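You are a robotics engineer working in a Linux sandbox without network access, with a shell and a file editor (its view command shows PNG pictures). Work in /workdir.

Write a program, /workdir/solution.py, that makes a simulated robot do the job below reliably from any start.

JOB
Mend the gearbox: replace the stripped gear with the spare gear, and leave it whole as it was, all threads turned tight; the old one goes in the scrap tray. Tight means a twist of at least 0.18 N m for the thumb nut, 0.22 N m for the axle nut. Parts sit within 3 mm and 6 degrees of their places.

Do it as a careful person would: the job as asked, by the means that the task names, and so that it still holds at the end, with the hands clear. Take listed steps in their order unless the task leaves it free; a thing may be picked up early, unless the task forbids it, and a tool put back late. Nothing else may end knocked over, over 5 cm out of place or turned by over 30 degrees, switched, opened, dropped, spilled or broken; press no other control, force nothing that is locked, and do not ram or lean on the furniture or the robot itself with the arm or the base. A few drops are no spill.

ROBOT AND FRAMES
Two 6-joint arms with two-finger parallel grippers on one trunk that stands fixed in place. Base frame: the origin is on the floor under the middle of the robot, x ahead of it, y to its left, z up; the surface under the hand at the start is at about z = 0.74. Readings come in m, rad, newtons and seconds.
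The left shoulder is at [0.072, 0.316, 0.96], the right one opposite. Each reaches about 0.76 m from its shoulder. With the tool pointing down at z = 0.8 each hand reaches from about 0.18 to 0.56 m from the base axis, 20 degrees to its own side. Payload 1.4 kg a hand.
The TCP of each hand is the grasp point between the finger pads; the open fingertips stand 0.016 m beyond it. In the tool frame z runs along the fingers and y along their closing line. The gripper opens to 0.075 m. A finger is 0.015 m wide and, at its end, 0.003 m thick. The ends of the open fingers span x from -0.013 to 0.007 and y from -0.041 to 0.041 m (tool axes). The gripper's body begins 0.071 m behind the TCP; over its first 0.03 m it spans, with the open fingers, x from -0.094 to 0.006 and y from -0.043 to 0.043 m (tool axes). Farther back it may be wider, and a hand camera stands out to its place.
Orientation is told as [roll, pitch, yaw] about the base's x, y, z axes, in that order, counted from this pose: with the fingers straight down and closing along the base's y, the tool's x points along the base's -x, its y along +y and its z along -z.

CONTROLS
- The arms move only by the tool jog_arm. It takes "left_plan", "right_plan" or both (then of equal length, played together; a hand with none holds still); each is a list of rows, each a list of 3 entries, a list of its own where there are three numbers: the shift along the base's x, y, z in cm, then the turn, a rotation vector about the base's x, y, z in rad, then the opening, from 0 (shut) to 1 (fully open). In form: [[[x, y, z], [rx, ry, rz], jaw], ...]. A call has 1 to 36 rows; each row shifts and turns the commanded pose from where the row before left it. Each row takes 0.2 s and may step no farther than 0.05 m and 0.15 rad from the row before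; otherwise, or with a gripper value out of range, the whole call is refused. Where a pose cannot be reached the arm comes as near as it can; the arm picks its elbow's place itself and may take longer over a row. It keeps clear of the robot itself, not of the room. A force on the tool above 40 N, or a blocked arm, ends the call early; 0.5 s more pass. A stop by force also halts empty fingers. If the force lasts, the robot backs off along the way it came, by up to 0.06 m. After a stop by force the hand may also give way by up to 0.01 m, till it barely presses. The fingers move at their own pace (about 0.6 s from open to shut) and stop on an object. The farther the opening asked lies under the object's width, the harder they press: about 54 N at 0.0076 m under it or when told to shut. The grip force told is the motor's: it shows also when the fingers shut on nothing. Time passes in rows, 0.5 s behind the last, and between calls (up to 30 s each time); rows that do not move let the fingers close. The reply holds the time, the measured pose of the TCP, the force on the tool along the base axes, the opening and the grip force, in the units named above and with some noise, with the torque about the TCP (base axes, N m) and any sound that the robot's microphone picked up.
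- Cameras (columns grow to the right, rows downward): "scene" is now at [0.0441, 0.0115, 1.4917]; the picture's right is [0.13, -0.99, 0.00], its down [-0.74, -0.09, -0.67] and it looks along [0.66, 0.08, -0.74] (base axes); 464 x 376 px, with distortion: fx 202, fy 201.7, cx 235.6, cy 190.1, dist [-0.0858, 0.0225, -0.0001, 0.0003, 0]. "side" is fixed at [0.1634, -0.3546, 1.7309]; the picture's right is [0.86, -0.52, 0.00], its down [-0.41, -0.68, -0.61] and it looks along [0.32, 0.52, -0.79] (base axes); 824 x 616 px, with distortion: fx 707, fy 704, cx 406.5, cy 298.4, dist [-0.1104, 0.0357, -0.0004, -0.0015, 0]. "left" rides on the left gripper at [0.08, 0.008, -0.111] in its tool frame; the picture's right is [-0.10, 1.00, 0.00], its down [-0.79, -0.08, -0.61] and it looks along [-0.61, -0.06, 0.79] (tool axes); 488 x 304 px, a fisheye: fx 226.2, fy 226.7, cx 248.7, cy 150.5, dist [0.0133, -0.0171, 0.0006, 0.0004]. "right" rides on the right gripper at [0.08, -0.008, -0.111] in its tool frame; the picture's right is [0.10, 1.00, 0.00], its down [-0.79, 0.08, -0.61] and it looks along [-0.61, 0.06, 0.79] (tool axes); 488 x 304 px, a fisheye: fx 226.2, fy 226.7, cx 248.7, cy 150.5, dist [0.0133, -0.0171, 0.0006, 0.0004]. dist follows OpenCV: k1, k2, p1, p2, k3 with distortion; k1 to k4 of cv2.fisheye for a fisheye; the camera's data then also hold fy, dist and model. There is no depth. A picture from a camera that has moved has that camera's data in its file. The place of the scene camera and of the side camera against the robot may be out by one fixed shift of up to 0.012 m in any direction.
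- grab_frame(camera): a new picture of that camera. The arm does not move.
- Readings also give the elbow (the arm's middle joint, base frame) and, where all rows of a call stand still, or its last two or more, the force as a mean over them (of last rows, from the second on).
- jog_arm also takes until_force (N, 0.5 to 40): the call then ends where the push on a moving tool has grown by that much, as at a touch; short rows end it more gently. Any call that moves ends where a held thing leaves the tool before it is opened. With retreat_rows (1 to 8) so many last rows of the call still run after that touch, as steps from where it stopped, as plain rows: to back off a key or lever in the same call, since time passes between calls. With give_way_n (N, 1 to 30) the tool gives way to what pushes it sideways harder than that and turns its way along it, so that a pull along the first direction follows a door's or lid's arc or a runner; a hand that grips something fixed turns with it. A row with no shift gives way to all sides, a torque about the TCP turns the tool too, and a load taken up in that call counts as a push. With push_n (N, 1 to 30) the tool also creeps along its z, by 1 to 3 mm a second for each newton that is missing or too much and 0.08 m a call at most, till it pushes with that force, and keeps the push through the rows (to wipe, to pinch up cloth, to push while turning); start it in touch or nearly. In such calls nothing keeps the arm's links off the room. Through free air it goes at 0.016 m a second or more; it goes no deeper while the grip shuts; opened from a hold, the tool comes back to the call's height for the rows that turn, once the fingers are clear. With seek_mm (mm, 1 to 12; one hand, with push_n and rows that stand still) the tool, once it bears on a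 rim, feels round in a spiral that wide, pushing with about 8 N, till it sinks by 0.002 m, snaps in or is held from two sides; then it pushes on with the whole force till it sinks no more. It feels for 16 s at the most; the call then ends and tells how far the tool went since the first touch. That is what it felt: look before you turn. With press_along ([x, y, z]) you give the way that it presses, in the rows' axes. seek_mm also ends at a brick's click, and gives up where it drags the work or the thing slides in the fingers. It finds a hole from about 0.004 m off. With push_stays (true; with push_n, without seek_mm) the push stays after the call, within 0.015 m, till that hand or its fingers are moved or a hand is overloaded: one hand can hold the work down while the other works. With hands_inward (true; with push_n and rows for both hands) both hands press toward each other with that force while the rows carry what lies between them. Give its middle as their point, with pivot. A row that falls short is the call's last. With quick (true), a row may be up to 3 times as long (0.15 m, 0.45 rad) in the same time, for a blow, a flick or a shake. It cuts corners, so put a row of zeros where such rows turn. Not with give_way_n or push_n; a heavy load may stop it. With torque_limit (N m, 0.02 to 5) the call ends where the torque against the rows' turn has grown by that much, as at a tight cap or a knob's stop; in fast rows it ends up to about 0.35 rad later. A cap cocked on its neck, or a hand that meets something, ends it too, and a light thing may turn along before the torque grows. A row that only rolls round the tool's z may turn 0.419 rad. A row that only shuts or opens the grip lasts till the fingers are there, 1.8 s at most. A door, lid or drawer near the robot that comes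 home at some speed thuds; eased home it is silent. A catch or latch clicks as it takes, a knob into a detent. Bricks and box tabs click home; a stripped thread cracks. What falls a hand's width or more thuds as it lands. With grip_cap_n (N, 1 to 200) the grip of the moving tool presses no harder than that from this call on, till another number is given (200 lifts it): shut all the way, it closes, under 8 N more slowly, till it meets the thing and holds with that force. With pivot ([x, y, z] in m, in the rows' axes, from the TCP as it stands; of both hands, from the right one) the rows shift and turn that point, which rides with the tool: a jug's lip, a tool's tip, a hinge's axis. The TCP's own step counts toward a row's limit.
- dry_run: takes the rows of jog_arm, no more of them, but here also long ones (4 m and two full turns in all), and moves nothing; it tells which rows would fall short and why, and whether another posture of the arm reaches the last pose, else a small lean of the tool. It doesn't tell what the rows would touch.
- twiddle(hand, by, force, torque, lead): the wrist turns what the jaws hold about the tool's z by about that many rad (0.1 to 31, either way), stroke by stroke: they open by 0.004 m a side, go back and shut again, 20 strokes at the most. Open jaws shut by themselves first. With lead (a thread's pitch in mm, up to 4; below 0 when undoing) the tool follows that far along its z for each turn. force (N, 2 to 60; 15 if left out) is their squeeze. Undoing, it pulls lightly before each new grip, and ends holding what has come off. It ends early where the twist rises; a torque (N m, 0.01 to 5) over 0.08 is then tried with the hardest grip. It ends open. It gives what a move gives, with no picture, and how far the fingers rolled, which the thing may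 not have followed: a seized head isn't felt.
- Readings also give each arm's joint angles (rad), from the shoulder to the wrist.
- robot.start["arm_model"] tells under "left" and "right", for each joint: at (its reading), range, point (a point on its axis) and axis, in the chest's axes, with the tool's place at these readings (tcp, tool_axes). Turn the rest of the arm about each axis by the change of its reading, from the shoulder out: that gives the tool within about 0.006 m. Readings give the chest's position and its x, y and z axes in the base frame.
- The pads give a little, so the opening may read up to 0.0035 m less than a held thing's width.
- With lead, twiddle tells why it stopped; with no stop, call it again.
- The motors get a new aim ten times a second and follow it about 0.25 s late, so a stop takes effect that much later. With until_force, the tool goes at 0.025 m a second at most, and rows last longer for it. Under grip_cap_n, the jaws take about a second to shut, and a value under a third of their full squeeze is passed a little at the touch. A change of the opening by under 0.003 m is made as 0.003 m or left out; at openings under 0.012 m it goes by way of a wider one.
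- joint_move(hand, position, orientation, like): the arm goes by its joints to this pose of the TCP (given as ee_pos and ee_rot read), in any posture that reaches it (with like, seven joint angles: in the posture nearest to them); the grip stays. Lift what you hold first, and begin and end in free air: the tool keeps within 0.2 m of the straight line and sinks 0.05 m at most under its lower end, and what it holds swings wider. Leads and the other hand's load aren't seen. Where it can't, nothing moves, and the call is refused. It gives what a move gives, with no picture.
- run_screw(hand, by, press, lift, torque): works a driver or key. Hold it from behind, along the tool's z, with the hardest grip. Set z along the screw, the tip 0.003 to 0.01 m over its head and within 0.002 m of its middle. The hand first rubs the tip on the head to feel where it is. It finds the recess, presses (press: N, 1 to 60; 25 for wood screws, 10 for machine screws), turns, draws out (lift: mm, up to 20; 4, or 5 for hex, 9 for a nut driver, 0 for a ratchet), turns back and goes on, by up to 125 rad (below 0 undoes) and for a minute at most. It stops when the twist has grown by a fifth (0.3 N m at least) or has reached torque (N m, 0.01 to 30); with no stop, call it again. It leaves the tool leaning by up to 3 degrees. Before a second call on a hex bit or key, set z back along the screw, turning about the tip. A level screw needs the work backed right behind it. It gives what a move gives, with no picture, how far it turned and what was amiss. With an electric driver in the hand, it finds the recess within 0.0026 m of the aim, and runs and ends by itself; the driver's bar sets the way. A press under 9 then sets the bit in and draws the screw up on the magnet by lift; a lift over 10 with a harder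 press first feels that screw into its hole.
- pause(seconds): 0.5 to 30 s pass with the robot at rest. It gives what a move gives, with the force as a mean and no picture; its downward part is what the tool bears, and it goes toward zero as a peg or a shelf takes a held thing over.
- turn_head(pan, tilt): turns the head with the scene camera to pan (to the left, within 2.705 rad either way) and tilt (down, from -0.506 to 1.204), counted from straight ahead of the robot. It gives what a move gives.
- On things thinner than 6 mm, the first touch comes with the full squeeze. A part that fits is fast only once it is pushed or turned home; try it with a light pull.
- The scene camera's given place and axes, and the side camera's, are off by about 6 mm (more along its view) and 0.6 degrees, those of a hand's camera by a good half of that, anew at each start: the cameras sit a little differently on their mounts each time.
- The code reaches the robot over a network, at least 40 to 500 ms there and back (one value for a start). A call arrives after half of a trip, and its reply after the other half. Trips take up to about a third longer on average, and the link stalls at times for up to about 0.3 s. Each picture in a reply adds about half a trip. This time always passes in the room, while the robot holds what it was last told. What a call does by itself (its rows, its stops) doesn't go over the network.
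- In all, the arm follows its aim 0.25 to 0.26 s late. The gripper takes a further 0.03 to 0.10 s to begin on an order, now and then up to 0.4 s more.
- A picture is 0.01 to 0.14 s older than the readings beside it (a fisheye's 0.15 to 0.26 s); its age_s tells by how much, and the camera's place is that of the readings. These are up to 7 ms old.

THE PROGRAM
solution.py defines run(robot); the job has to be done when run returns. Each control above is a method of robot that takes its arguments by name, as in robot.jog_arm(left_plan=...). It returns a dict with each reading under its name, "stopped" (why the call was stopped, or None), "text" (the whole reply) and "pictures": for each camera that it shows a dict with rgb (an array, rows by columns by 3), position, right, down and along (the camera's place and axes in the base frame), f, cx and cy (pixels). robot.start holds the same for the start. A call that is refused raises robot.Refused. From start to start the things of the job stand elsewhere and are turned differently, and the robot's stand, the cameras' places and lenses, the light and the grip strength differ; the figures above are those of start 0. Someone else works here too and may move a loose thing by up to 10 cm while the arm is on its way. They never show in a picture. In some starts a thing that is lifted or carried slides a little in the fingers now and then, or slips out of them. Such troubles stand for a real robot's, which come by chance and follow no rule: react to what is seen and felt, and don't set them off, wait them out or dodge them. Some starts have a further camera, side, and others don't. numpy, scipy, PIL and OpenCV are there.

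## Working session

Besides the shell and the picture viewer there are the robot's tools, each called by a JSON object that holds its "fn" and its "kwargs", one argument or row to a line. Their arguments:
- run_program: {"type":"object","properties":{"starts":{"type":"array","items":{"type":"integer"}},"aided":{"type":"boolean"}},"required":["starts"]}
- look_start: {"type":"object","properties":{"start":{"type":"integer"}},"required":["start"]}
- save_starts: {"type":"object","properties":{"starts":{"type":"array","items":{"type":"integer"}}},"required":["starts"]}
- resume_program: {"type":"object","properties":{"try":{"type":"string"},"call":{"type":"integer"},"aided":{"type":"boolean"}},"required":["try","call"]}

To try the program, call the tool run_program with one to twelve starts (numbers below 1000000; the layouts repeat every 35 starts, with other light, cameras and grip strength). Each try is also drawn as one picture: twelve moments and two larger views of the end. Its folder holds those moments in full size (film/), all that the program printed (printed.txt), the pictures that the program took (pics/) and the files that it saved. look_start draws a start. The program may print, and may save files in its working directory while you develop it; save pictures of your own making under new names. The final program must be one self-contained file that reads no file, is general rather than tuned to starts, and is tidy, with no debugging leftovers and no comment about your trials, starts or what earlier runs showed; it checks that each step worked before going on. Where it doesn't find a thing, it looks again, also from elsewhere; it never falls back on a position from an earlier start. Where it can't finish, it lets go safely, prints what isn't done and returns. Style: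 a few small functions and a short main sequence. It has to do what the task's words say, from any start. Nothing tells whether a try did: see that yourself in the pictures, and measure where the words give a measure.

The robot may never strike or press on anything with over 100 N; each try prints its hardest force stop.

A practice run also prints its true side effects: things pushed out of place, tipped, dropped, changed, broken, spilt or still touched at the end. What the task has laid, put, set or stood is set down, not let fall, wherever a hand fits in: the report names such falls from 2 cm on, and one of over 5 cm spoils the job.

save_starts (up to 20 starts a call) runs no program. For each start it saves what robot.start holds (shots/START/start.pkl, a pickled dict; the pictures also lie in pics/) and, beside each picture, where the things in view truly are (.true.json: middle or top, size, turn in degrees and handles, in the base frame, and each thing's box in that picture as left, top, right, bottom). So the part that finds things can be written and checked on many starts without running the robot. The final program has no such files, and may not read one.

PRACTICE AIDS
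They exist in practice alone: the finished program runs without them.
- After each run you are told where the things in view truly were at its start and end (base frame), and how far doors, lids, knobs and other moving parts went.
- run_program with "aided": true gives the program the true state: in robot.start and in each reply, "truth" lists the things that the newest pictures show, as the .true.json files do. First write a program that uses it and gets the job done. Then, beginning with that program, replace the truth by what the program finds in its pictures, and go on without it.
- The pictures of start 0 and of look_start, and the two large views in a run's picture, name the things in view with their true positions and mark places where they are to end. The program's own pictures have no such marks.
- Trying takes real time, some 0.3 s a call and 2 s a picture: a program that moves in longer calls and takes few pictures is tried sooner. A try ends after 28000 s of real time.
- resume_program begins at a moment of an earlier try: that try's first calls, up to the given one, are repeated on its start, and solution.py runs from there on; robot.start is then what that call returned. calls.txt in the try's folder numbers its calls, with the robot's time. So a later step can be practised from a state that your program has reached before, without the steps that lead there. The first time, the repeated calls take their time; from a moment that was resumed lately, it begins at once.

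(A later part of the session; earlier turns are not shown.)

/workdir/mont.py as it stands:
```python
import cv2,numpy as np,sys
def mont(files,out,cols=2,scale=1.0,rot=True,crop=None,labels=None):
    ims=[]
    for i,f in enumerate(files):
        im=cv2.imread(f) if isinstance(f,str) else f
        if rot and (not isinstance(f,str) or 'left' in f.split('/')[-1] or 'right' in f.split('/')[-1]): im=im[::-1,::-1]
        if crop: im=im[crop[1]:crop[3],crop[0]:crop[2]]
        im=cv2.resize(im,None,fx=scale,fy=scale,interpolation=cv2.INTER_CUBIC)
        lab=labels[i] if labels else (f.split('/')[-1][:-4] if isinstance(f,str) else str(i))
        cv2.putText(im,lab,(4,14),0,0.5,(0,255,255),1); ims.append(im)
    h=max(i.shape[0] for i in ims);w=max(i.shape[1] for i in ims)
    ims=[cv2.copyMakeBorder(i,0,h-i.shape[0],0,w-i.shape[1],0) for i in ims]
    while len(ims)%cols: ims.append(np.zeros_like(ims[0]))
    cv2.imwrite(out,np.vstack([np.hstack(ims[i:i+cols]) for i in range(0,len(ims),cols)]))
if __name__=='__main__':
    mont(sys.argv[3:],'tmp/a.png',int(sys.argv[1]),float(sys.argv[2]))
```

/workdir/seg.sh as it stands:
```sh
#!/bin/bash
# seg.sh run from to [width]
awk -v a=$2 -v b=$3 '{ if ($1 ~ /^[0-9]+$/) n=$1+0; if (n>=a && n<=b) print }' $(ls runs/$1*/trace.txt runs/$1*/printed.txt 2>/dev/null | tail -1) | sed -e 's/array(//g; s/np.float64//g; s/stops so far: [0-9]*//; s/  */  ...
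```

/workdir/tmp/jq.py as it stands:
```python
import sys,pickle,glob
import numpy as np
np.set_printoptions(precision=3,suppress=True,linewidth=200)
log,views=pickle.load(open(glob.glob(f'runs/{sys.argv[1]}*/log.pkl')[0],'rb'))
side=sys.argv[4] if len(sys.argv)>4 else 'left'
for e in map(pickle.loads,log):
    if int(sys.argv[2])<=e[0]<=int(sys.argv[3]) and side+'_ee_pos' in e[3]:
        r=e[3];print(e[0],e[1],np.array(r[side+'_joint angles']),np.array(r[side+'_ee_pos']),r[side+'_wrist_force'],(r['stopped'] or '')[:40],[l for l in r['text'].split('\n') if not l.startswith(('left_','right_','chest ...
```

```bash
cd /workdir && python3 ov.py 029_start73 2 2 422,423,433,451 && ./seg.sh 029_start73 452 500 200 | cut -c1-200 | grep -v nudge | head -60
```

```text
452 t1114 move r at [480.8 41.1 740.6] miss [0.4 1. 4.5] F [-2.1 -3. 0.5] w 27.4 
454 t1116 grip 48 w 48.5 at [481.1 40.5 741.4] 
455 t1119 move r tcp [3.6 -353.7 63.5] yaw -16 miss [-0.8 -2.6 -4.5] F [-0.2 -1. -2.7] w 48.5 
>> scrap stripped gear
457 t1122 move r tcp [5.3 -354. 102.2] yaw -16 miss [1.7 -0.3 -2.8] F [1.9 1. -1.7] w 48.5 
458 t1128 move r tcp [-162.4 -699.1 206.1] yaw -0 miss [-4. -0.1 -3.9] F [-0.6 0.3 -0.6] w 48.5 
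460 t1132 move l tcp [-20.6 -1. 218. ] yaw -0 miss [-0.6 -1. -2. ] F [-4.6 -1.4 -0.9] w 75.0 
462 t1133 fit l err [-0.9 -15.7 1.1 70.6 -6.4 -57.1] box 0.76 
>> fetch stripped gear
463 t1138 move l tcp [-158. -98.9 212.4] yaw 0 miss [0.4 0.2 2.4] F [1.1 0.6 -0.2] w 75.0 
465 t1145 move r tcp [15.8 -360.5 106.1] yaw 33 miss [-2. 0.5 1.1] F [-3.2 -2.6 1.2] w 48.5 
466 t1147 move r tcp [19.5 -361.6 66.7] yaw 33 miss [1.7 -0.6 1.8] F [-0.6 0.5 2.1] w 48.5 
>> sight stripped gear
468 t1148 fit r err [-2.6 -1.5 -3.1 13. -13.5 1.6] box None 
468 t1148 fit r err [-2.4 -1.5 -3.1 13. -13.3 1.8] box None 
468 t1148 fit r err [-2.5 -1.5 -3.1 13. -13.4 1.8] box None 
468 t1148 fit r err [-2.5 -1.5 -3.1 13. -13.4 1.7] box None stripped gear 98/0.13 ([480.9, 45.8]), 140) [([472., 49., 754.]), -160.0, 0)]
468 t1148 fit r err [-2.6 -1.4 -3.1 13. -13.4 1.4] box None stripped gear 98/0.16 ([477.4, 50. ]), 142) [([472., 49., 754.]), -160.0, 0)]
468 t1148 fit r err [-2.9 -1.2 -3.1 12.7 -13.8 0.9] box None stripped gear 103/0.30 ([472.3, 46.5]), -5) [([472., 49., 754.]), -160.0, 0)]
468 t1148 fit r err [-3.1 -0.9 -3. 11.9 -14.1 0.4] box None stripped gear 101/0.32 ([471.5, 49. ]), 1) [([472., 49., 754.]), -160.0, 0)]
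<< sight False 
470 t1153 move r tcp [19.5 -361.5 101.9] yaw 33 miss [0.5 -0.1 -3.1] F [-0.7 0.1 -1.5] w 48.5 
471 t1159 move r tcp [-160.6 -698.2 208. ] yaw -0 miss [-2.2 0.8 -2. ] F [-0.7 0.5 0.1] w 48.5 
473 t1163 move l tcp [-19.8 -1.3 218.6] yaw 0 miss [0.2 -1.3 -1.4] F [-4.1 -1.6 -1. ] w 75.0 
475 t1164 fit l err [-1. -15.9 1.1 70.9 -7.3 -55.4] box 0.78 
476 t1168 move l tcp [-159.1 -99.4 212.4] yaw 0 miss [-0.7 -0.3 2.4] F [2.3 0.9 0.2] w 75.0 
478 t1175 move r tcp [12.2 -357.9 104.3] yaw 36 miss [-1.1 -1.5 -0.7] F [-2.6 -2.5 0.9] w 48.5 
479 t1177 move r tcp [14.2 -357.7 66. ] yaw 36 miss [1. -1.3 1.1] F [0.7 -0.8 1.2] w 48.5 
>> sight stripped gear
481 t1178 fit r err [-2.1 -2.5 -3. 12. -11.5 0.9] box None 
481 t1178 fit r err [-1.9 -2.5 -3. 12.2 -11.2 1.3] box None 
481 t1178 fit r err [-1.9 -2.5 -3. 12.1 -11.2 1.2] box None 
481 t1178 fit r err [-2. -2.5 -3. 11.7 -11.7 1.4] box None stripped gear 102/0.27 ([473.2, 46.9]), -5) [([472., 49., 754.]), -160.0, 0)]
481 t1178 fit r err [-2. -2.2 -3. 11.7 -11.6 0.9] box None stripped gear 101/0.28 ([472.7, 46.8]), -6) [([472., 49., 754.]), -160.0, 0)]
481 t1178 fit r err [-2.4 -2. -2.9 11. -12. 0.1] box None stripped gear 100/0.32 ([472.2, 49.4]), 1) [([472., 49., 754.]), -160.0, 0)]
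481 t1178 fit r err [-2.8 -1.6 -2.6 9.3 -12.9 -0.4] box None stripped gear 100/0.52 ([472. , 49.6]), -17) [([472., 49., 754.]), -160.0, 0)]
<< sight True 
482 t1183 move r tcp [14. -357. 102.6] yaw 36 miss [-0.4 -1. -2.4] F [-0.4 0.2 -2.2] w 48.5 
483 t1185 move r tcp [12.2 -355.9 103.8] yaw 55 miss [1.7 -1.8 -1.2] F [-2.6 -1.6 -0.7] w 48.5 
484 t1187 move r tcp [10.1 -352.3 66.2] yaw 55 miss [-0.4 1.8 1.3] F [0.1 0.2 1.8] w 48.5 
>> sight stripped gear
486 t1188 fit r err [-2.8 -2.5 -1.6 9.2 -8.9 -2.1] box None 
486 t1188 fit r err [-2.9 -2.6 -1.4 9. -8.5 -2.2] box None 
486 t1188 fit r err [-2.9 -2.6 -1.4 9. -8.5 -2.2] box None 
486 t1188 fit r err [-3.3 -2.9 -0.8 7.4 -9. -1.9] box None stripped gear 98/0.56 ([473.7, 49.6]), -16) [([472., 49., 754.]), -160.0, 0)]
486 t1188 fit r err [-3.2 -3. -0.6 7.2 -8.5 -1.4] box None stripped gear 98/0.57 ([473.9, 49.7]), -16) [([472., 49., 754.]), -160.0, 0)]
<< sight True 
487 t1193 move r tcp [13.3 -354. 31.9] yaw 55 miss [0.8 -0.1 2. ] F [-0.1 0.1 1.7] w 48.5 
488 t1195 grip 0 w 27.4 tcp [13.1 -353.3 31.7] yaw 56 
489 t1197 move r at [473.9 49. 762.7] miss [-0.1 -0.6 -2.3] F [0.6 0.5 -1.6] w 27.4 
490 t1201 move r at [600.5 -113.3 791.3] miss [1.3 -0.5 2.3] F [-4.5 -1.1 1.1] w 27.4 
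492 t1202 fit r err [-3.2 -3. -0.6 7.2 -8.5 -1.4] box None stripped gear 83/0.29 hand [18.2 0.6 27.1] [-682.7 6.5] at [600.4 -111.8 791.8] [([599., -110., 807.]), 165.0, 1)]
 hold stripped gear 80/0.27 [18.5 0.5 27.4] [-696.4 29.9] at [600.4 -111.9 791.3] -50 [([599., -110., 807.]), 165.0, 1)]
>> sight tray
493 t1202 fit r err [-3.2 -3. -0.6 7.2 -8.5 -1.4] box None stripped gear 88/0.30 hand [18.9 0.5 27.1] [-705.6 40.1] at [600. -112.1 791.2] [([599., -111., 807.]), 165.0, 1)]
493 t1202 fit r err [-7.5 -8.5 0.9 8.7 -20.3 -4.8] box None tray 138/0.35 stripped gear 87/0.29 hand [19.1 0.5 26.9] [-709. 41.9] at [599.7 -118.1 793.9] ([599.1, -111.5]), 57) [([589., -101., 744.]),
493 t1202 fit r err [-6.9 -7.6 0.9 8.8 -20.2 -2.6] box None tray 138/0.35 stripped gear 88/0.30 hand [19.3 0.4 26.6] [-709.9 43.3] at [599.5 -117. 794. ] ([599.2, -110.3]), 57) [([589., -101., 744.]),
493 t1202 fit r err [-8.3 -1.6 -4.4 -3.9 -56.1 -8. ] box None tray 142/0.10 stripped gear 88/0.30 hand [19.5 0.3 26.3] [-711.8 42.6] at [603.6 -112.6 792.5] ([601.3, -98. ]), 124) [([589., -101., 744.
493 t1202 fit r err [-5.8 -3.7 0.1 5.1 -32.1 -1.3] box None tray 142/0.10 stripped gear 88/0.30 hand [19.6 0.4 26.1] [-711.5 43.4] at [601.2 -112.9 794.5] ([600.9, -97.9]), 124) [([589., -101., 744.])
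<< sight False 
```

View /workdir/tmp/a.png

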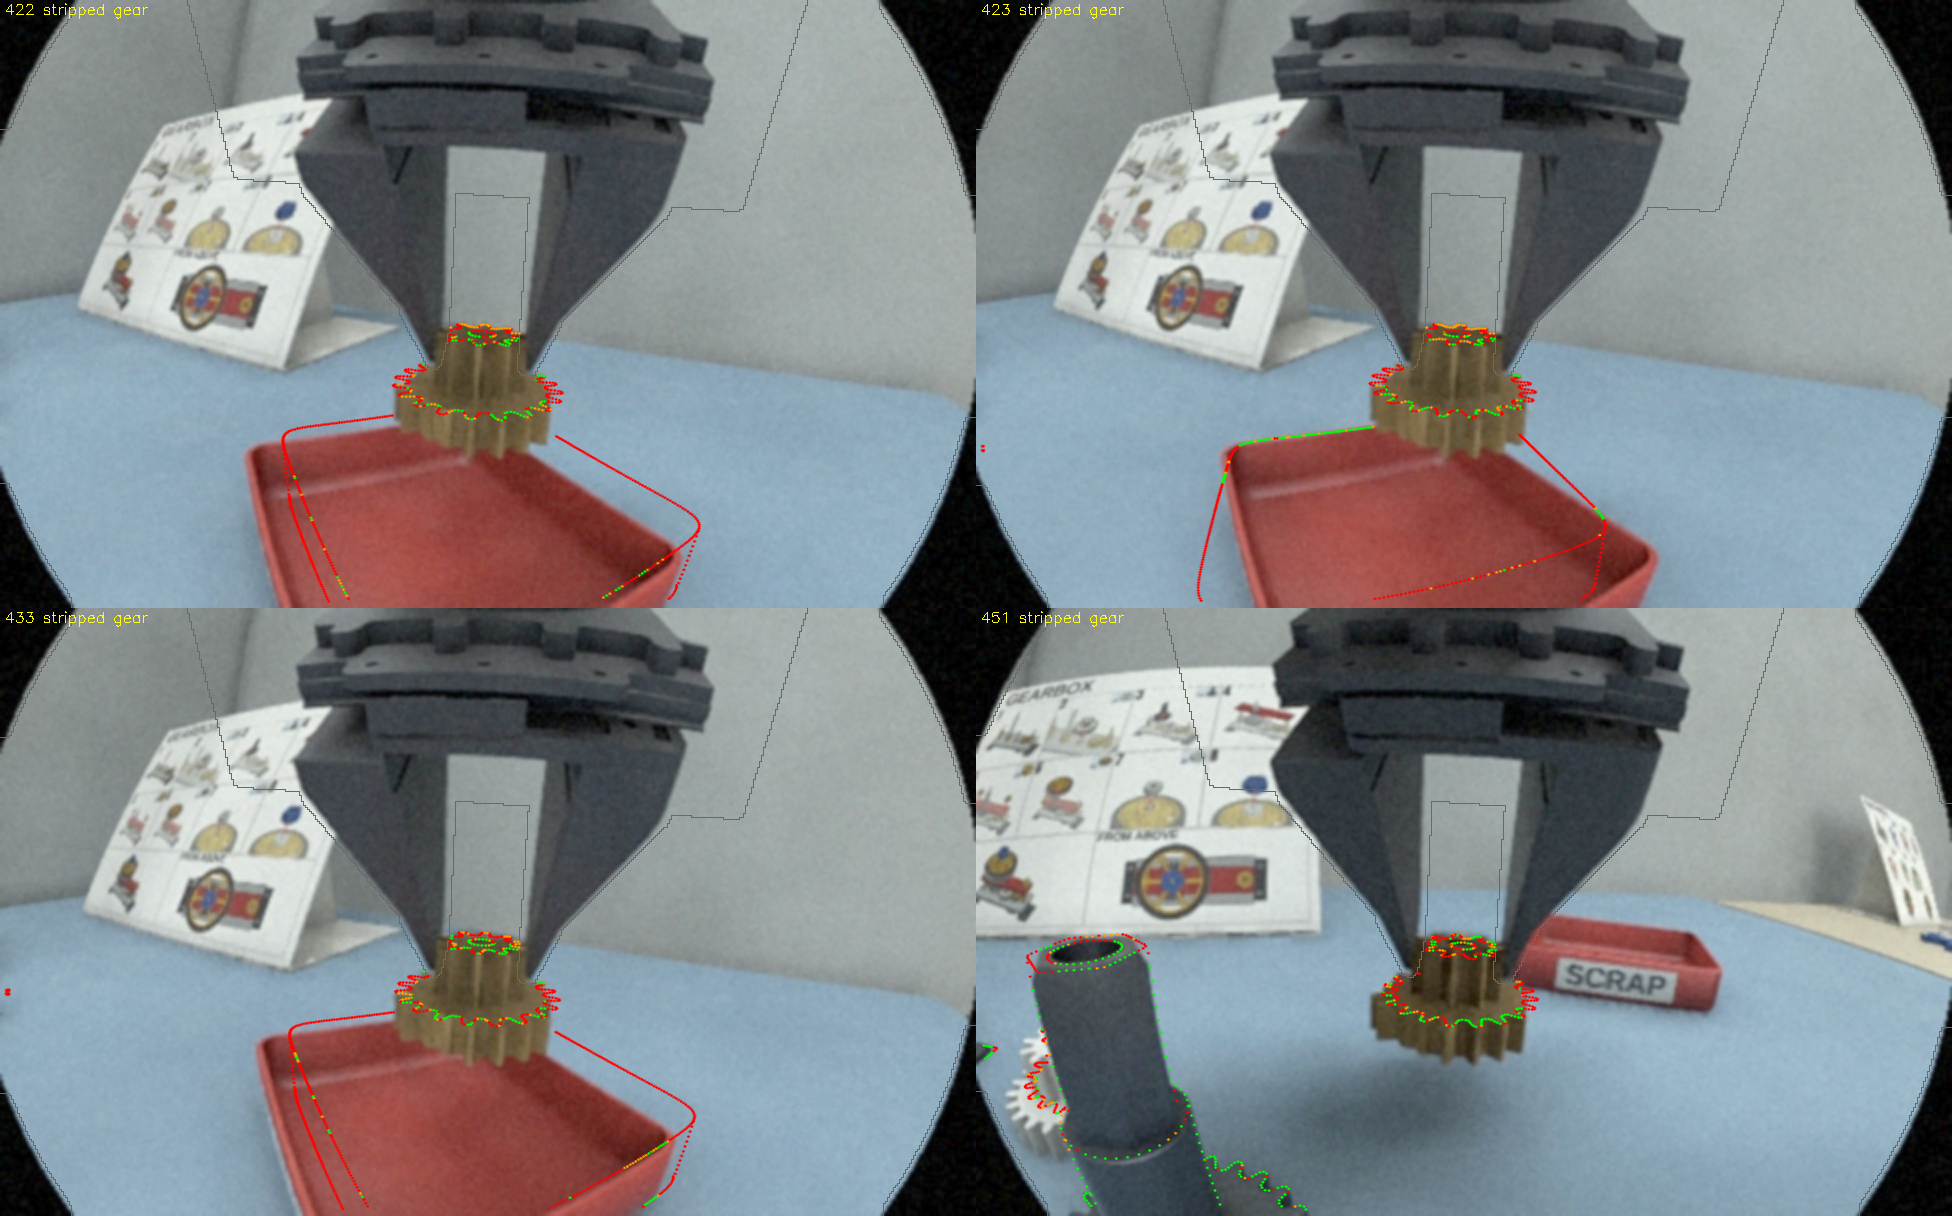

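```bash
cd /workdir && ./seg.sh 029_start44 100 118 200; echo; ./seg.sh 026_start44 168 190 200; echo; ./seg.sh 029_start74 366 384 200; echo; ./seg.sh 028_start73 322 332 220; grep -n -i "left the tool" runs/01*/calls.txt runs/01*/printed.txt | cut -c1-220 | head
```

```text
100 t324 fit l err [4.2 -5.2 0.5 19.6 23.6 -33.5] box 0.56 axle nut 83/0.29 hand [-1. -0.1 16.9] [-190.9 -3.4] at [378.3 183.3 762. ] [([378., 184., 773.]), -20.0, 1)]
 hold axle nut 87/0.70 [0.4 0.1 15.3] [-155.2 -1.3] at [377.5 181.9 763.3] -165 [([378., 184., 773.]), -20.0, 1)]
>> set_down
101 t328 move l at [379.8 180.3 741.5] miss [-0.1 0.2 5.5] F [-1.9 2.8 9.6] w 36.7 
103 t331 grip 58 w 57.3 at [373.6 188.7 743. ] 
104 t333 move l tcp [-133.9 41. 46. ] yaw 38 miss [-0.2 1.1 -0.3] F [0.4 -0.6 -1.8] w 57.7 
checkpoint put_aside axle nut 104
 real time 04:32:21 ('axle nut', [379.8, 180.3, 740. ]), [([380., 186., 749.]), -51.0, 0)])
>> put_aside spacer
105 t336 move l tcp [-134.1 42.2 121.2] yaw 38 miss [-0.2 1.2 -0.1] F [0.2 -0.3 -2. ] w 49.7 
106 t340 move l tcp [-0.4 0.2 188.8] yaw 81 miss [-0.4 0.2 0.2] F [-4.6 1.7 -1.3] w 49.7 
107 t342 move l tcp [0.8 -0.7 177.7] yaw 81 miss [0.8 -0.7 1.4] F [4.9 -0.9 0.9] w 49.7 
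109 t344 fit l err [2.3 -5. -0.6 17.1 17.4 -30.9] box 0.76 
110 t347 move l tcp [0.1 -0.1 151.3] yaw 81 miss [0.1 -0.1 -0. ] F [1.3 0.3 0.6] w 49.7 
111 t349 grip 0 w 28.6 tcp [0.1 -0.2 151.1] yaw 81 
>> lift_off
112 t352 move l off [1.1 -1. 25.6 -3.5 -3.2 -1.3] miss [0.9 -0.9 0.5] F [-3.9 1.4 -1.4] w 28.6 
>> park
113 t354 move l off [0.7 -0.7 39.6 -2.8 0.7 -0.1] miss [-0.3 0.3 0.4] F [-6. 1.2 -1.2] w 28.6 
115 t358 move l tcp [-82.8 86.7 143.3] yaw 50 miss [3.6 -5.9 29.6] F [0.1 0.4 0.2] w 0.0 
Trouble: the spacer left the fingers.
>> free_hands
117 t361 grip 40 w 40.0 tcp [-82.9 86.6 143.3] yaw 50 
>> put_aside spacer

168 stroke yaw 95 rise 1.9 h 6.9 nut [1.9 1.3 20.4] F [-6.9 1.5 -7.3] Mz -0.03 w 36.6 [(898.0, 144.0)]
171 t435 fit l err [0.4 0.5 -1. 20.5 14.4 -22.3] box 0.72 
172 stroke yaw 95 rise 1.0 h 7.1 nut [1.4 1.1 20.1] F [-6.5 1.6 -6.7] Mz -0.08 w 37.9 [(898.0, -157.0)]
175 t445 fit l err [0.2 0.5 -1.2 21.1 15.6 -22.3] box 0.73 
176 stroke yaw 95 rise 0.5 h 7.3 nut [2.2 0.9 19.9] F [-6.9 2.2 -4.9] Mz -0.06 w 36.9 [(899.0, -98.0)]
179 t456 fit l err [0.1 0.5 -1. 20.7 13.8 -23.3] box 0.72 
180 stroke yaw 95 rise 7.1 h 7.5 nut [3.1 -0.6 26.8] F [-4.2 1. -1.8] Mz -0.02 w 37.9 [(906.0, -86.0)]
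183 t467 fit l err [0. 0.5 -0.8 21. 15.6 -23.5] box 0.63 
184 stroke yaw 35 rise 1.4 h 7.7 nut [0.5 -0.8 19.2] F [-1.8 1.6 0.9] Mz 0.06 w 0.0 stopped in row 2 (left hand): the held thing left the tool; the comman []
187 t473 fit l err [-1.3 -0.4 -2.1 19.2 21.7 -25. ] box 0.64 
188 t476 nudge [3. -1.7] tcp [0.9 -0.4 165.8] yaw 35
189 stroke yaw 93 rise -0.8 h 7.7 nut [-0.3 -0.5 15.3] F [-4. 1.2 -7. ] Mz -0.36 w 7.1 []

366 t1000 fit l err [-10.9 6.3 2.9 -9.9 -48.8 51.8] box 0.57 
367 t1003 move l tcp [-0.4 -0.7 92. ] yaw 91 miss [-0.4 -0.7 -0. ] F [-0.4 -0.8 0.8] w 44.6 
368 t1004 grip 0 w 24.8 tcp [-0.4 -0.9 91.8] yaw 91 
>> lift_off
370 t1009 move l tcp [-0.4 1. 160.6] yaw 91 miss [-0. 1.9 -41.6] F [0.9 -0.2 0.1] w 7.2 
Trouble: the output gear left the fingers.
>> free_hands
372 t1012 grip 40 w 40.3 tcp [-0.4 1.2 160.6] yaw 91 
>> put_aside output gear
374 t1018 move l tcp [-39.7 -40.2 199. ] yaw 0 miss [0.3 -0.2 -1. ] F [3.5 -0.3 0.7] w 74.9 
>> height_on_pin output gear
376 t1019 fit l err [-7.8 4.8 2.1 -16.7 -44.3 48.6] box 0.71 
<< height_on_pin -0.0002764820912037891 
377 t1025 move l tcp [0.2 -0.2 115.8] yaw 91 miss [-0.1 0.4 -1. ] F [3. -0.8 -0.5] w 45.0 
379 t1026 fit l err [-10. 5.7 2.5 -12.2 -46.1 48.2] box 0.7 
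380 t1029 move l tcp [0.7 -1.3 92.3] yaw 90 miss [0.5 -0.7 0.5] F [-0.5 0. 0.6] w 45.0 
381 t1030 grip 0 w 24.8 tcp [-0.3 -1.2 91.3] yaw 90 
>> lift_off
382 t1036 move l off [-4.5 -0.4 106.5 -7.5 27.5 46.4] miss [-3.1 0.1 -3.9] F [2.6 0.4 -1.7] w 24.8 
>> park
383 t1037 move l off [-2. 0.1 122.3 -10.2 -13.5 48.6] miss [0.7 0.6 -2.4] F [4.3 -0.5 -0.6] w 24.8 
384 t1044 move l at [475.8 459.4 777.4] miss [-3.8 -1.2 2. ] F [-4.5 -2.2 -1.1] w 24.8 

322 t878 move l off [0.3 3.8 23.1 9.4 -8.4 1396. ] miss [-0.3 -0.6 -0.6] F [-0.4 -0.3 -3.2] w 25.8 
>> park
323 t881 move l off [-2.1 2. 65.3 14.1 4.8 1395.7] miss [-2.2 -1.7 -1.2] F [-0.4 0.4 -2.4] w 25.8 
324 t887 move l at [360.9 299.7 821.1] miss [0.9 -0.2 0.9] F [2.6 0.7 -0.5] w 25.8 
325 t890 move l at [359.9 300.8 759.6] miss [-0. 0.8 -2.4] F [0.3 -0.1 1.1] w 25.8 
327 t890 fit l err [2. 2.1 1. 62.3 -8.6 -67.5] box 0.71 far thumb nut 32/0.84 hand [-1.1 0.1 21.2] [7.9 -7.2] at [362.4 303.2 761.2] [([362., 303., 768.]), -135.0, 1), ([378., 242., 747.]), 156.0, 0)]
 hold far thumb nut 32/0.85 [-1.2 0.2 21.2] [14.3 -13.5] at [362.5 303.3 761.1] -35 [([362., 303., 768.]), -135.0, 1), ([378., 242., 747.]), 156.0, 0)]
>> set_down
328 t894 move l at [358.4 300.9 744.6] miss [-1.5 0.9 8.6] F [-3.3 1.1 12.7] w 25.8 
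330 t896 grip 41 w 40.9 at [358.3 301.3 745.6] 
331 t898 move l tcp [-99.3 -97.8 55.3] yaw 0 miss [1.1 0.2 0.5] F [0.3 -0.7 -1.6] w 40.9 
checkpoint put_aside far thumb nut 331
 real time 03:37:44 ('far thumb nut', [358.4, 300.9, 740. ]), [([360., 302., 747.]), -132.0, 0), ([378., 242., 747.]), 156.0, 0)])
>> put_aside bridge
332 t900 move l tcp [-98.8 -97.6 106.7] yaw 1 miss [0.5 0.2 1.7] F [0.1 -1.3 -2.1] w 61.7 
```

```bash
cd /workdir && ./seg.sh 029_start96 500 604 200 | grep -v nudge | cut -c1-200 | head -90
```

```text
500 t1200 fit l err [4.7 0.7 -2.5 10.3 48.1 -30.1] box 0.8 
500 t1200 fit l err [4.6 0.6 -2.5 10.6 48. -30.8] box 0.8 spare gear 110/0.62 ([482., 36.]), -29) [([483., 42., 754.]), 80.0, 0)]
500 t1200 fit l err [4.6 0.7 -2.5 10.5 48. -31.1] box 0.8 spare gear 111/0.62 ([481.9, 36. ]), -29) [([483., 42., 754.]), 80.0, 0)]
<< sight True 
501 t1204 move l tcp [-22.3 -211.1 34.4] yaw -65 miss [3.6 -2. 2.4] F [-4.4 2.2 1.4] w 47.9 
502 t1206 move l tcp [-25.4 -210.9 30.9] yaw -65 miss [0.4 -1.8 -1.1] F [4.7 -3.6 0.4] w 47.9 
504 t1208 grip 0 w 27.2 tcp [-25. -209.6 41.6] yaw -65 
505 t1210 move l at [487.2 32.6 767.1] miss [3.8 -3.1 2.1] F [-3.7 3.1 -0.5] w 27.2 
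>> lower_onto
506 t1215 move l off [11. -3.5 136.2 -82.1 -57.2 1263.9] miss [7.3 -2.3 -4.5] F [5.5 -1.6 0.4] w 27.2 
507 t1218 move l off [-0.4 -2. 54. -4. 0.7 1270.9] miss [-0.4 -1.9 -1. ] F [-1.2 0.5 0.4] w 27.2 
509 t1219 fit l err [10.5 -3.6 -1.3 11.9 52.7 -24.6] box 0.78 spare gear 102/0.15 hand [0.8 0.4 42.9] [2.4 -5.4] off [3.5 -7.1 55. -5.7 -14.6 1262.9] [([510., 198., 854.]), 91.0, 1)]
 hold spare gear 105/0.18 [-1.8 -0.7 47.1] [-10.3 -0.1] at [511.7 192.4 822.8] -21 [([510., 198., 854.]), 91.0, 1)]
510 t1222 move l off [0.5 0.1 39.9 2.3 2.7 1268.7] miss [0.6 0.1 -3.1] F [4.7 -1.2 -0.5] w 27.2 
511 t1222 fit l err [10.9 -6.3 -3.8 16.5 57.7 -29. ] box 0.74 spare gear 99/0.19 hand [-1. -0.8 47.4] [-14.5 1.4] off [-1.1 -0.6 37.5 13.9 4.1 1282.7] [([506., 207., 842.]), 94.0, 1)]
513 t1226 move l off [1.2 0.4 34.5 0.3 2. 1271.4] miss [1.3 0.5 -2.9] F [4.6 -1.6 0.5] w 27.2 
514 t1228 move l off [2. -2.8 22.9 -3.3 -3.1 1266.5] miss [1.8 -2.8 2.3] F [-0.7 0.5 1.1] w 27.2 
515 t1230 move l off [3.8 0.2 18.7 -6.5 -8. 1266.1] miss [3.4 0.2 9.8] F [3.1 -1.6 11.1] w 27.2 
516 t1232 move l off [-0.4 -0.5 25. 0.3 1.7 1269.9] miss [-0.3 -0.4 -1.7] F [0.6 0.7 -1.7] w 27.2 
517 t1234 move l off [1.2 -0.4 22.1 -1. -3.4 1266.2] miss [1.1 -0.5 -0.6] F [2.1 -1.2 0.8] w 27.2 
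518 t1234 fit l err [11. -4.4 -2.1 12.7 55.6 -23.5] box 0.74 spare gear 93/0.15 hand [-2.3 -2.5 46.7] [-16.2 9.5] off [1.4 -1.8 24.4 -3.7 7. 1301.4] [([508., 209., 828.]), 93.0, 2)]
520 t1238 move l off [0.9 -1.6 21.8 -9.5 -0.1 1275.6] miss [0.6 -1.2 10.9] F [2.7 -1.2 8.1] w 27.2 
521 t1240 move l off [-1.6 1.4 28.6 2.1 3.5 1268.1] miss [-1.4 1.4 -1.2] F [-0.8 -0.3 -1.6] w 27.2 
522 t1242 move l off [1.2 -1. 26.1 -9. -3.2 1299.4] miss [0.9 -0.7 0.3] F [-4.2 0.9 -0.5] w 27.2 
523 t1242 fit l err [11.1 -4.5 -1.3 13.6 55.7 -25.5] box 0.74 spare gear 91/0.21 hand [-3.5 -2.4 46.7] [-29.5 18.9] off [2.1 -1.8 26.9 5.7 6.5 1277.7] [([508., 209., 831.]), 93.0, 2)]
526 t1248 move l off [1.5 0.1 23.8 -10. -7.6 1300.5] miss [1. 0.3 9.9] F [2.9 -1.1 3. ] w 27.2 
527 t1249 move l off [0.4 -0. 32.6 -1.6 -0.8 1299.4] miss [0.4 0. 0.8] F [-4.5 1.3 0.5] w 27.2 
528 t1251 move l off [1.1 -1.3 25.9 -4.3 -3.3 1236.6] miss [0.9 -1.2 -1.9] F [6. -1.2 -0.7] w 27.2 
529 t1251 fit l err [11.1 -2.9 -3.2 16.8 57.8 -18.8] box 0.76 spare gear 87/0.23 hand [-3.8 -2.6 47.6] [-35.8 24.9] off [1.2 0.6 23.2 6.2 1.8 1236.6] [([507., 212., 828.]), 91.0, 3)]
532 t1257 move l off [1.7 -0.3 19. -1.2 -1.8 1235.2] miss [1.6 -0.3 11.7] F [2.5 -1.2 12. ] w 27.2 
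533 t1259 move l off [-1.8 1.5 25. 7.8 5.8 1238. ] miss [-1.4 1.3 -2. ] F [0.8 0.1 -1.3] w 27.2 
534 t1260 move l off [4.1 -0.9 24.2 -10.7 -7.1 1267.4] miss [2.7 -0.5 1.1] F [-3.7 1.7 0.9] w 27.2 
535 t1260 fit l err [11.2 -4.3 -1.1 15.7 54.2 -23.9] box 0.74 spare gear 89/0.20 hand [-3.9 -2.6 48.1] [-42.8 30. ] off [4.7 -2.8 25.6 -7.2 -2.5 1267.2] [([509., 209., 831.]), 92.0, 4)]
536 t1262 move l off [2.9 -0.3 23.6 -6.6 -2.4 1269.8] miss [1.8 0.2 -2. ] F [5. -1.4 0.6] w 27.2 
538 t1266 move l off [1.8 -0.3 20.2 -0.8 -0.8 1268. ] miss [0.9 -0. 12. ] F [2.5 -2.5 11.9] w 27.2 
539 t1268 move l off [-0. 0.1 27.8 0.2 2.3 1268.2] miss [-0.8 0.4 -0.4] F [0.4 -0.4 -0.9] w 27.2 
540 t1270 move l off [1.3 -0.5 23.9 -5.2 -1.8 1268. ] miss [1.9 -0.7 -0.2] F [4.6 -1.6 0.2] w 27.2 
541 t1270 fit l err [11.1 -5. -3. 14.9 56.8 -24. ] box 0.76 spare gear 92/0.21 hand [-3.9 -2.6 48.1] [-45. 31.7] off [0.3 -1.2 22.1 -1.2 2.5 1267.6] [([505., 211., 826.]), 92.0, 4)]
543 t1274 move l off [-0.5 -0.5 18.3 -0.5 0.6 1268.3] miss [0.4 -0.8 11.7] F [2.3 -0.9 11.7] w 27.2 
544 t1276 move l off [-1.3 0.4 23.3 0.7 1.3 1268.3] miss [-0.4 0.2 -3. ] F [0.5 -0.4 -1.9] w 27.2 
545 t1278 move l off [-1.2 0.2 21. 0.8 1.5 1268.1] miss [-1.3 -0.6 -1.3] F [-4.7 1.1 -0.1] w 27.2 
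546 t1278 fit l err [11.3 -5.6 -1.2 14.5 54.4 -23.7] box 0.76 spare gear 91/0.22 hand [-3.7 -2.6 48.2] [-48.2 36.5] off [-0.7 -0.5 22.5 1.8 5.5 1270. ] [([504., 211., 828.]), 92.0, 4)]
549 t1284 move l off [1.3 0.1 19.9 -5. -2.1 1269.6] miss [0.8 -0.6 10.6] F [1.3 -2.8 11.3] w 27.2 
550 t1286 move l off [0.5 0.6 27.9 -1.2 -2. 1270. ] miss [0.1 -0.3 0. ] F [-0.3 -0.9 -1.2] w 27.2 
551 t1288 move l off [-0.4 -1.7 23.5 1.5 -1.5 1265.5] miss [-0.2 -1. -0.4] F [-0.3 0.3 1.3] w 27.2 
552 t1288 fit l err [11.1 -2.9 -0.8 14.6 54.4 -19.7] box 0.76 spare gear 89/0.21 hand [-3.9 -2.7 48.6] [-50.8 37.4] off [-0. 0.7 23.6 4.2 -0.6 1268.1] [([504., 213., 829.]), 92.0, 4)]
555 t1293 move l off [2.3 -0.6 20.3 0.1 -13.3 1264.9] miss [2.2 -0.1 10. ] F [0.8 -1.1 9.3] w 27.2 
556 t1295 move l off [-0. 0.9 26.2 -0.3 -0.2 1269. ] miss [0.2 1.7 -2.2] F [0.6 1. -1.5] w 27.2 
557 t1297 move l off [2.2 1. 24.9 -0.7 -2.3 1331.3] miss [1. 0.4 0.6] F [-3.9 0.6 -0.6] w 27.2 
558 t1297 fit l err [11.5 -5.9 -1.3 13.2 52.5 -27.8] box 0.77 spare gear 91/0.18 hand [-4. -2.8 48.9] [-54.7 36.3] off [2.4 -2.6 24.1 1. -3.1 1320.6] [([506., 210., 830.]), 95.0, 5)]
561 t1302 move l off [1.7 0.2 19.3 7.6 -4.5 1327.4] miss [0.6 -0.7 8.2] F [0.5 -1.8 8.2] w 27.2 
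562 t1304 move l off [0.4 0.1 24.1 7.2 -2. 1335. ] miss [-0.6 -0.8 -3.1] F [-0.5 -0.5 -2.2] w 27.2 
563 t1306 move l off [-0.3 -1.7 22.1 -4.1 -3.1 1202.7] miss [0.6 -1. -1.2] F [3.6 -0.7 0.6] w 27.2 
564 t1306 fit l err [11.6 -3.1 -3.3 18.7 59.3 -16.6] box 0.77 spare gear 83/0.22 hand [-4.2 -2.9 49. ] [-52. 39.4] off [-1. 2.4 20.3 2.5 0. 1209.8] [([504., 215., 826.]), 89.0, 5)]
567 t1312 move l off [-1. 2.2 17. 9.3 -6.4 1205.4] miss [0.1 2.3 12.1] F [-1.4 0. 10.9] w 27.2 
568 t1314 move l off [-1.4 1. 23.3 3.3 -0.8 1204.9] miss [-0.2 1.4 -1.7] F [0.1 -0.3 -1.5] w 27.2 
569 t1316 move l off [-0.7 -0.3 20.7 3.4 0.6 1297.7] miss [-1.2 0.7 -0.3] F [-4.8 0.8 -0.8] w 27.2 
570 t1316 fit l err [11.5 -3.7 -1.3 12.2 53.6 -23.6] box 0.77 spare gear 90/0.20 hand [-4.2 -2.9 49.1] [-49.1 42.7] off [0.1 -2.7 22.3 -9.1 5.9 1295.4] [([504., 210., 828.]), 94.0, 5)]
573 t1321 move l off [1.1 -0.6 19.1 -1.1 0.2 1299.1] miss [0.5 0.5 9.8] F [0.2 -0.2 9.2] w 27.2 
574 t1323 move l off [1.4 -1. 27.2 -3.3 -0.6 1304.1] miss [0.7 0.2 0.1] F [-0.1 0.8 -2. ] w 27.2 
575 t1325 move l off [1.2 1. 22.1 -2.4 -0.9 1235.8] miss [1.7 -0.1 -1. ] F [4.2 -1.3 -0.1] w 27.2 
576 t1325 fit l err [11.5 -4.6 -3.4 16.3 58.7 -21.2] box 0.77 spare gear 84/0.21 hand [-4.4 -2.9 48.9] [-48.8 41.2] off [0.2 1.2 20.5 4.3 -2.4 1224.5] [([505., 213., 826.]), 91.0, 4)]
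579 t1331 move l off [0.3 1.5 17. 2.4 -3.4 1230.4] miss [0.8 0.2 11.8] F [1.6 0.5 10.4] w 27.2 
580 t1333 move l off [-0.9 1.6 22.3 2.4 -0.2 1235.7] miss [-0.3 0.4 -2.7] F [0.5 -0.5 -2.4] w 27.2 
581 t1335 move l off [1.4 -0. 20.2 3.4 0.2 1266.7] miss [-0.2 0.4 -0.7] F [-4.2 0.8 -0.2] w 27.2 
582 t1335 fit l err [11.8 -4.9 -1.3 14.9 53.8 -24.5] box 0.77 spare gear 88/0.19 hand [-4.4 -2.9 49.3] [-49.4 42.6] off [2.7 -1. 21.7 -1.2 -0.2 1273.7] [([507., 211., 828.]), 93.0, 5)]
585 t1340 move l off [4. -0.9 19.1 -5. -3.3 1268.2] miss [2.1 -0.3 10.8] F [2.3 -2. 11.6] w 27.2 
586 t1342 move l off [0.9 -0.2 24.5 3.7 1.2 1268. ] miss [-0.7 0.3 -2.5] F [-0.1 0.7 -3. ] w 27.2 
587 t1344 move l off [0.1 0.3 21.8 1. -0.4 1269. ] miss [1.8 -0.3 -1.3] F [4.7 -1.4 1.2] w 27.2 
588 t1344 fit l err [11.4 -5.1 -3.3 14.2 58.1 -23.6] box 0.75 spare gear 89/0.23 hand [-4.4 -3. 49.6] [-49.8 47.4] off [-1.4 0.3 19.7 4.5 8.1 1271.6] [([503., 213., 826.]), 93.0, 4)]
589 t1347 move l off [-1.1 0.5 16.6 2. 1.1 1271.2] miss [0.7 -0.1 11. ] F [1.8 -1.9 11.6] w 27.2 
590 t1349 move l off [-1.1 -0. 23.6 -1.3 -1.7 1265.7] miss [0.6 -0.5 -1. ] F [0.7 -0.6 -2.2] w 27.2 
591 t1351 move l off [-0.5 1.4 20.8 -1.8 0.2 1269.6] miss [-1.1 -0.3 0.2] F [-3.2 0.7 0.1] w 27.2 
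592 t1351 fit l err [11.3 -5.9 -1.2 14.7 56. -24. ] box 0.77 spare gear 89/0.21 hand [-4.4 -3.1 49.8] [-48.8 47.8] off [-0.3 0.5 22.7 -4.3 -1.2 1266.9] [([504., 213., 830.]), 92.0, 5)]
595 t1356 move l off [0.4 0.9 18.6 -6.7 -2.7 1268.7] miss [-0.4 -0.6 9. ] F [0.4 -0.7 9.7] w 27.2 
596 t1358 move l off [0. 0.6 26.9 -3.2 -0.6 1268.1] miss [-0.6 -1. 0.3] F [-3.7 1.3 -1.2] w 27.2 
597 t1360 move l off [0.7 -2.8 22.4 -4.8 -1.7 1267.2] miss [1.1 -1. -0.2] F [0.3 0.7 0.9] w 27.2 
598 t1360 fit l err [11.2 -2.6 -1.1 14.5 56. -19.8] box 0.77 spare gear 87/0.20 hand [-4.6 -3. 49.8] [-49. 46.2] off [1.5 0.2 22.5 -4.7 -3.4 1275.9] [([505., 213., 829.]), 93.0, 5)]
601 t1366 move l off [2.7 -1.2 18.9 -4.3 -17. 1269.2] miss [2.5 0.2 10.1] F [2.7 -1. 10.8] w 27.2 
602 t1368 move l off [-1.7 -0.8 25.5 0.7 0.9 1270.8] miss [-1.1 0.9 -1.4] F [-1.4 -0.1 -2.2] w 27.2 
Trouble: the spare gear does not go on.
>> free_hands
>> lift_off
604 t1371 move l off [-4.2 0.2 42.5 11.6 4.5 1270.6] miss [-2.2 0.4 -2.5] F [0.7 -0.5 -2.2] w 27.2 
>> park
```

```bash
cd /workdir && ./seg.sh 029_start96 492 508 220; python3 tmp/jq.py 029_start96 497 506 left x; python3 ov.py 029_start96 2 2 500,509,511,523
```

```text
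492 t1188 move l tcp [-23.8 -210. 104.8] yaw -101 miss [1.7 -0.8 -0.2] F [4.1 -2.4 0. ] w 47.9 
493 t1190 move l tcp [-29.1 -206.3 57.9] yaw -100 miss [-3.6 2.9 -9.1] F [0.5 0.8 0.1] w 47.9 
>> sight spare gear
495 t1191 fit l err [-7.6 3.3 -18.7 0.2 78.7 3.9] box 0.04 
495 t1191 fit l err [7.6 2. -0.7 14.2 50.9 -24.4] box 0.79 
495 t1191 fit l err [8.3 1.8 -1.4 14.8 54.1 -24.4] box 0.8 spare gear 123/0.74 ([482.3, 35.9]), -29) [([483., 42., 754.]), 80.0, 0)]
495 t1191 fit l err [8.5 1.8 -1.4 14.7 54.6 -24.2] box 0.79 spare gear 123/0.74 ([482.3, 35.9]), -29) [([483., 42., 754.]), 80.0, 0)]
<< sight True 
496 t1194 move l tcp [-6.3 -220.9 103.8] yaw -100 miss [7.5 -4.6 -1.2] F [-4.4 2.5 -0.9] w 47.9 
497 t1197 move l tcp [-6.2 -223.4 115.1] yaw -65 miss [19.2 -14.2 10.1] F [1.9 -1.2 -0.5] w 47.9 
498 t1200 move l tcp [-35.3 -204.7 53.6] yaw -65 miss [-9.8 4.5 -13.4] F [2.2 -1.4 0.9] w 47.9 
>> sight spare gear
500 t1200 fit l err [4.7 0.7 -2.5 10.3 48.1 -30.1] box 0.8 
500 t1200 fit l err [4.6 0.6 -2.5 10.6 48. -30.8] box 0.8 spare gear 110/0.62 ([482., 36.]), -29) [([483., 42., 754.]), 80.0, 0)]
500 t1200 fit l err [4.6 0.7 -2.5 10.5 48. -31.1] box 0.8 spare gear 111/0.62 ([481.9, 36. ]), -29) [([483., 42., 754.]), 80.0, 0)]
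<< sight True 
501 t1204 move l tcp [-22.3 -211.1 34.4] yaw -65 miss [3.6 -2. 2.4] F [-4.4 2.2 1.4] w 47.9 
502 t1206 move l tcp [-25.4 -210.9 30.9] yaw -65 miss [0.4 -1.8 -1.1] F [4.7 -3.6 0.4] w 47.9 
503 t1207 nudge [-0.4 1.8] tcp [-28.5 -207.8 30. ] yaw -65
504 t1208 grip 0 w 27.2 tcp [-25. -209.6 41.6] yaw -65 
505 t1210 move l at [487.2 32.6 767.1] miss [3.8 -3.1 2.1] F [-3.7 3.1 -0.5] w 27.2 
>> lower_onto
506 t1215 move l off [11. -3.5 136.2 -82.1 -57.2 1263.9] miss [7.3 -2.3 -4.5] F [5.5 -1.6 0.4] w 27.2 
507 t1218 move l off [-0.4 -2. 54. -4. 0.7 1270.9] miss [-0.4 -1.9 -1. ] F [-1.2 0.5 0.4] w 27.2 
497 jog_arm [ 0.609  1.229  0.     0.38   1.346  1.562 -0.496] [0.5   0.017 0.856] [1.9, -1.2, -0.5]  ["left joints allow a turn about the tool's z of: [1.571, 0.0]"]
498 jog_arm [ 0.611  1.288  0.     0.524  1.326  1.555 -0.496] [0.47  0.035 0.792] [2.2, -1.4, 0.9]  ["left joints allow a turn about the tool's z of: [1.571, -2.618]"]
499 joint_move [ 0.613  1.285  0.     0.532  1.323  1.557 -0.496] [0.469 0.035 0.792] [-1.2, 1.2, -0.1]  []
501 jog_arm [ 0.606  1.33   0.     0.503  1.246  1.562 -0.496] [0.486 0.029 0.775] [-4.4, 2.2, 1.4]  ["left joints allow a turn about the tool's z of: [1.571, -2.618]"]
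502 jog_arm [ 0.607  1.319  0.     0.538  1.229  1.56  -0.496] [0.483 0.029 0.772] [4.7, -3.6, 0.4]  ["left joints allow a turn about the tool's z of: [1.571, -2.618]"]
503 jog_arm [ 0.609  1.312  0.     0.559  1.232  1.567 -0.496] [0.48  0.032 0.771] [-1.7, 1.0, -0.5]  ["left joints allow a turn about the tool's z of: [1.571, -2.618]"]
504 jog_arm [ 0.607  1.306  0.     0.524  1.255  1.569 -0.496] [0.484 0.03  0.782] [-4.5, 3.1, 0.7]  ["left joints allow a turn about the tool's z of: [1.571, -2.618]"]
505 jog_arm [ 0.607  1.302  0.     0.421  1.337  1.569 -0.496] [0.488 0.028 0.81 ] [-3.7, 3.1, -0.5]  ["left joints allow a turn about the tool's z of: [1.571, 0.0]"]
506 jog_arm [ 0.279  0.89   0.     0.646  1.454  1.566 -0.634] [0.518 0.195 0.951] [5.5, -1.6, 0.4]  ["left joints allow a turn about the tool's z of: [1.396, 0.0]"]
```

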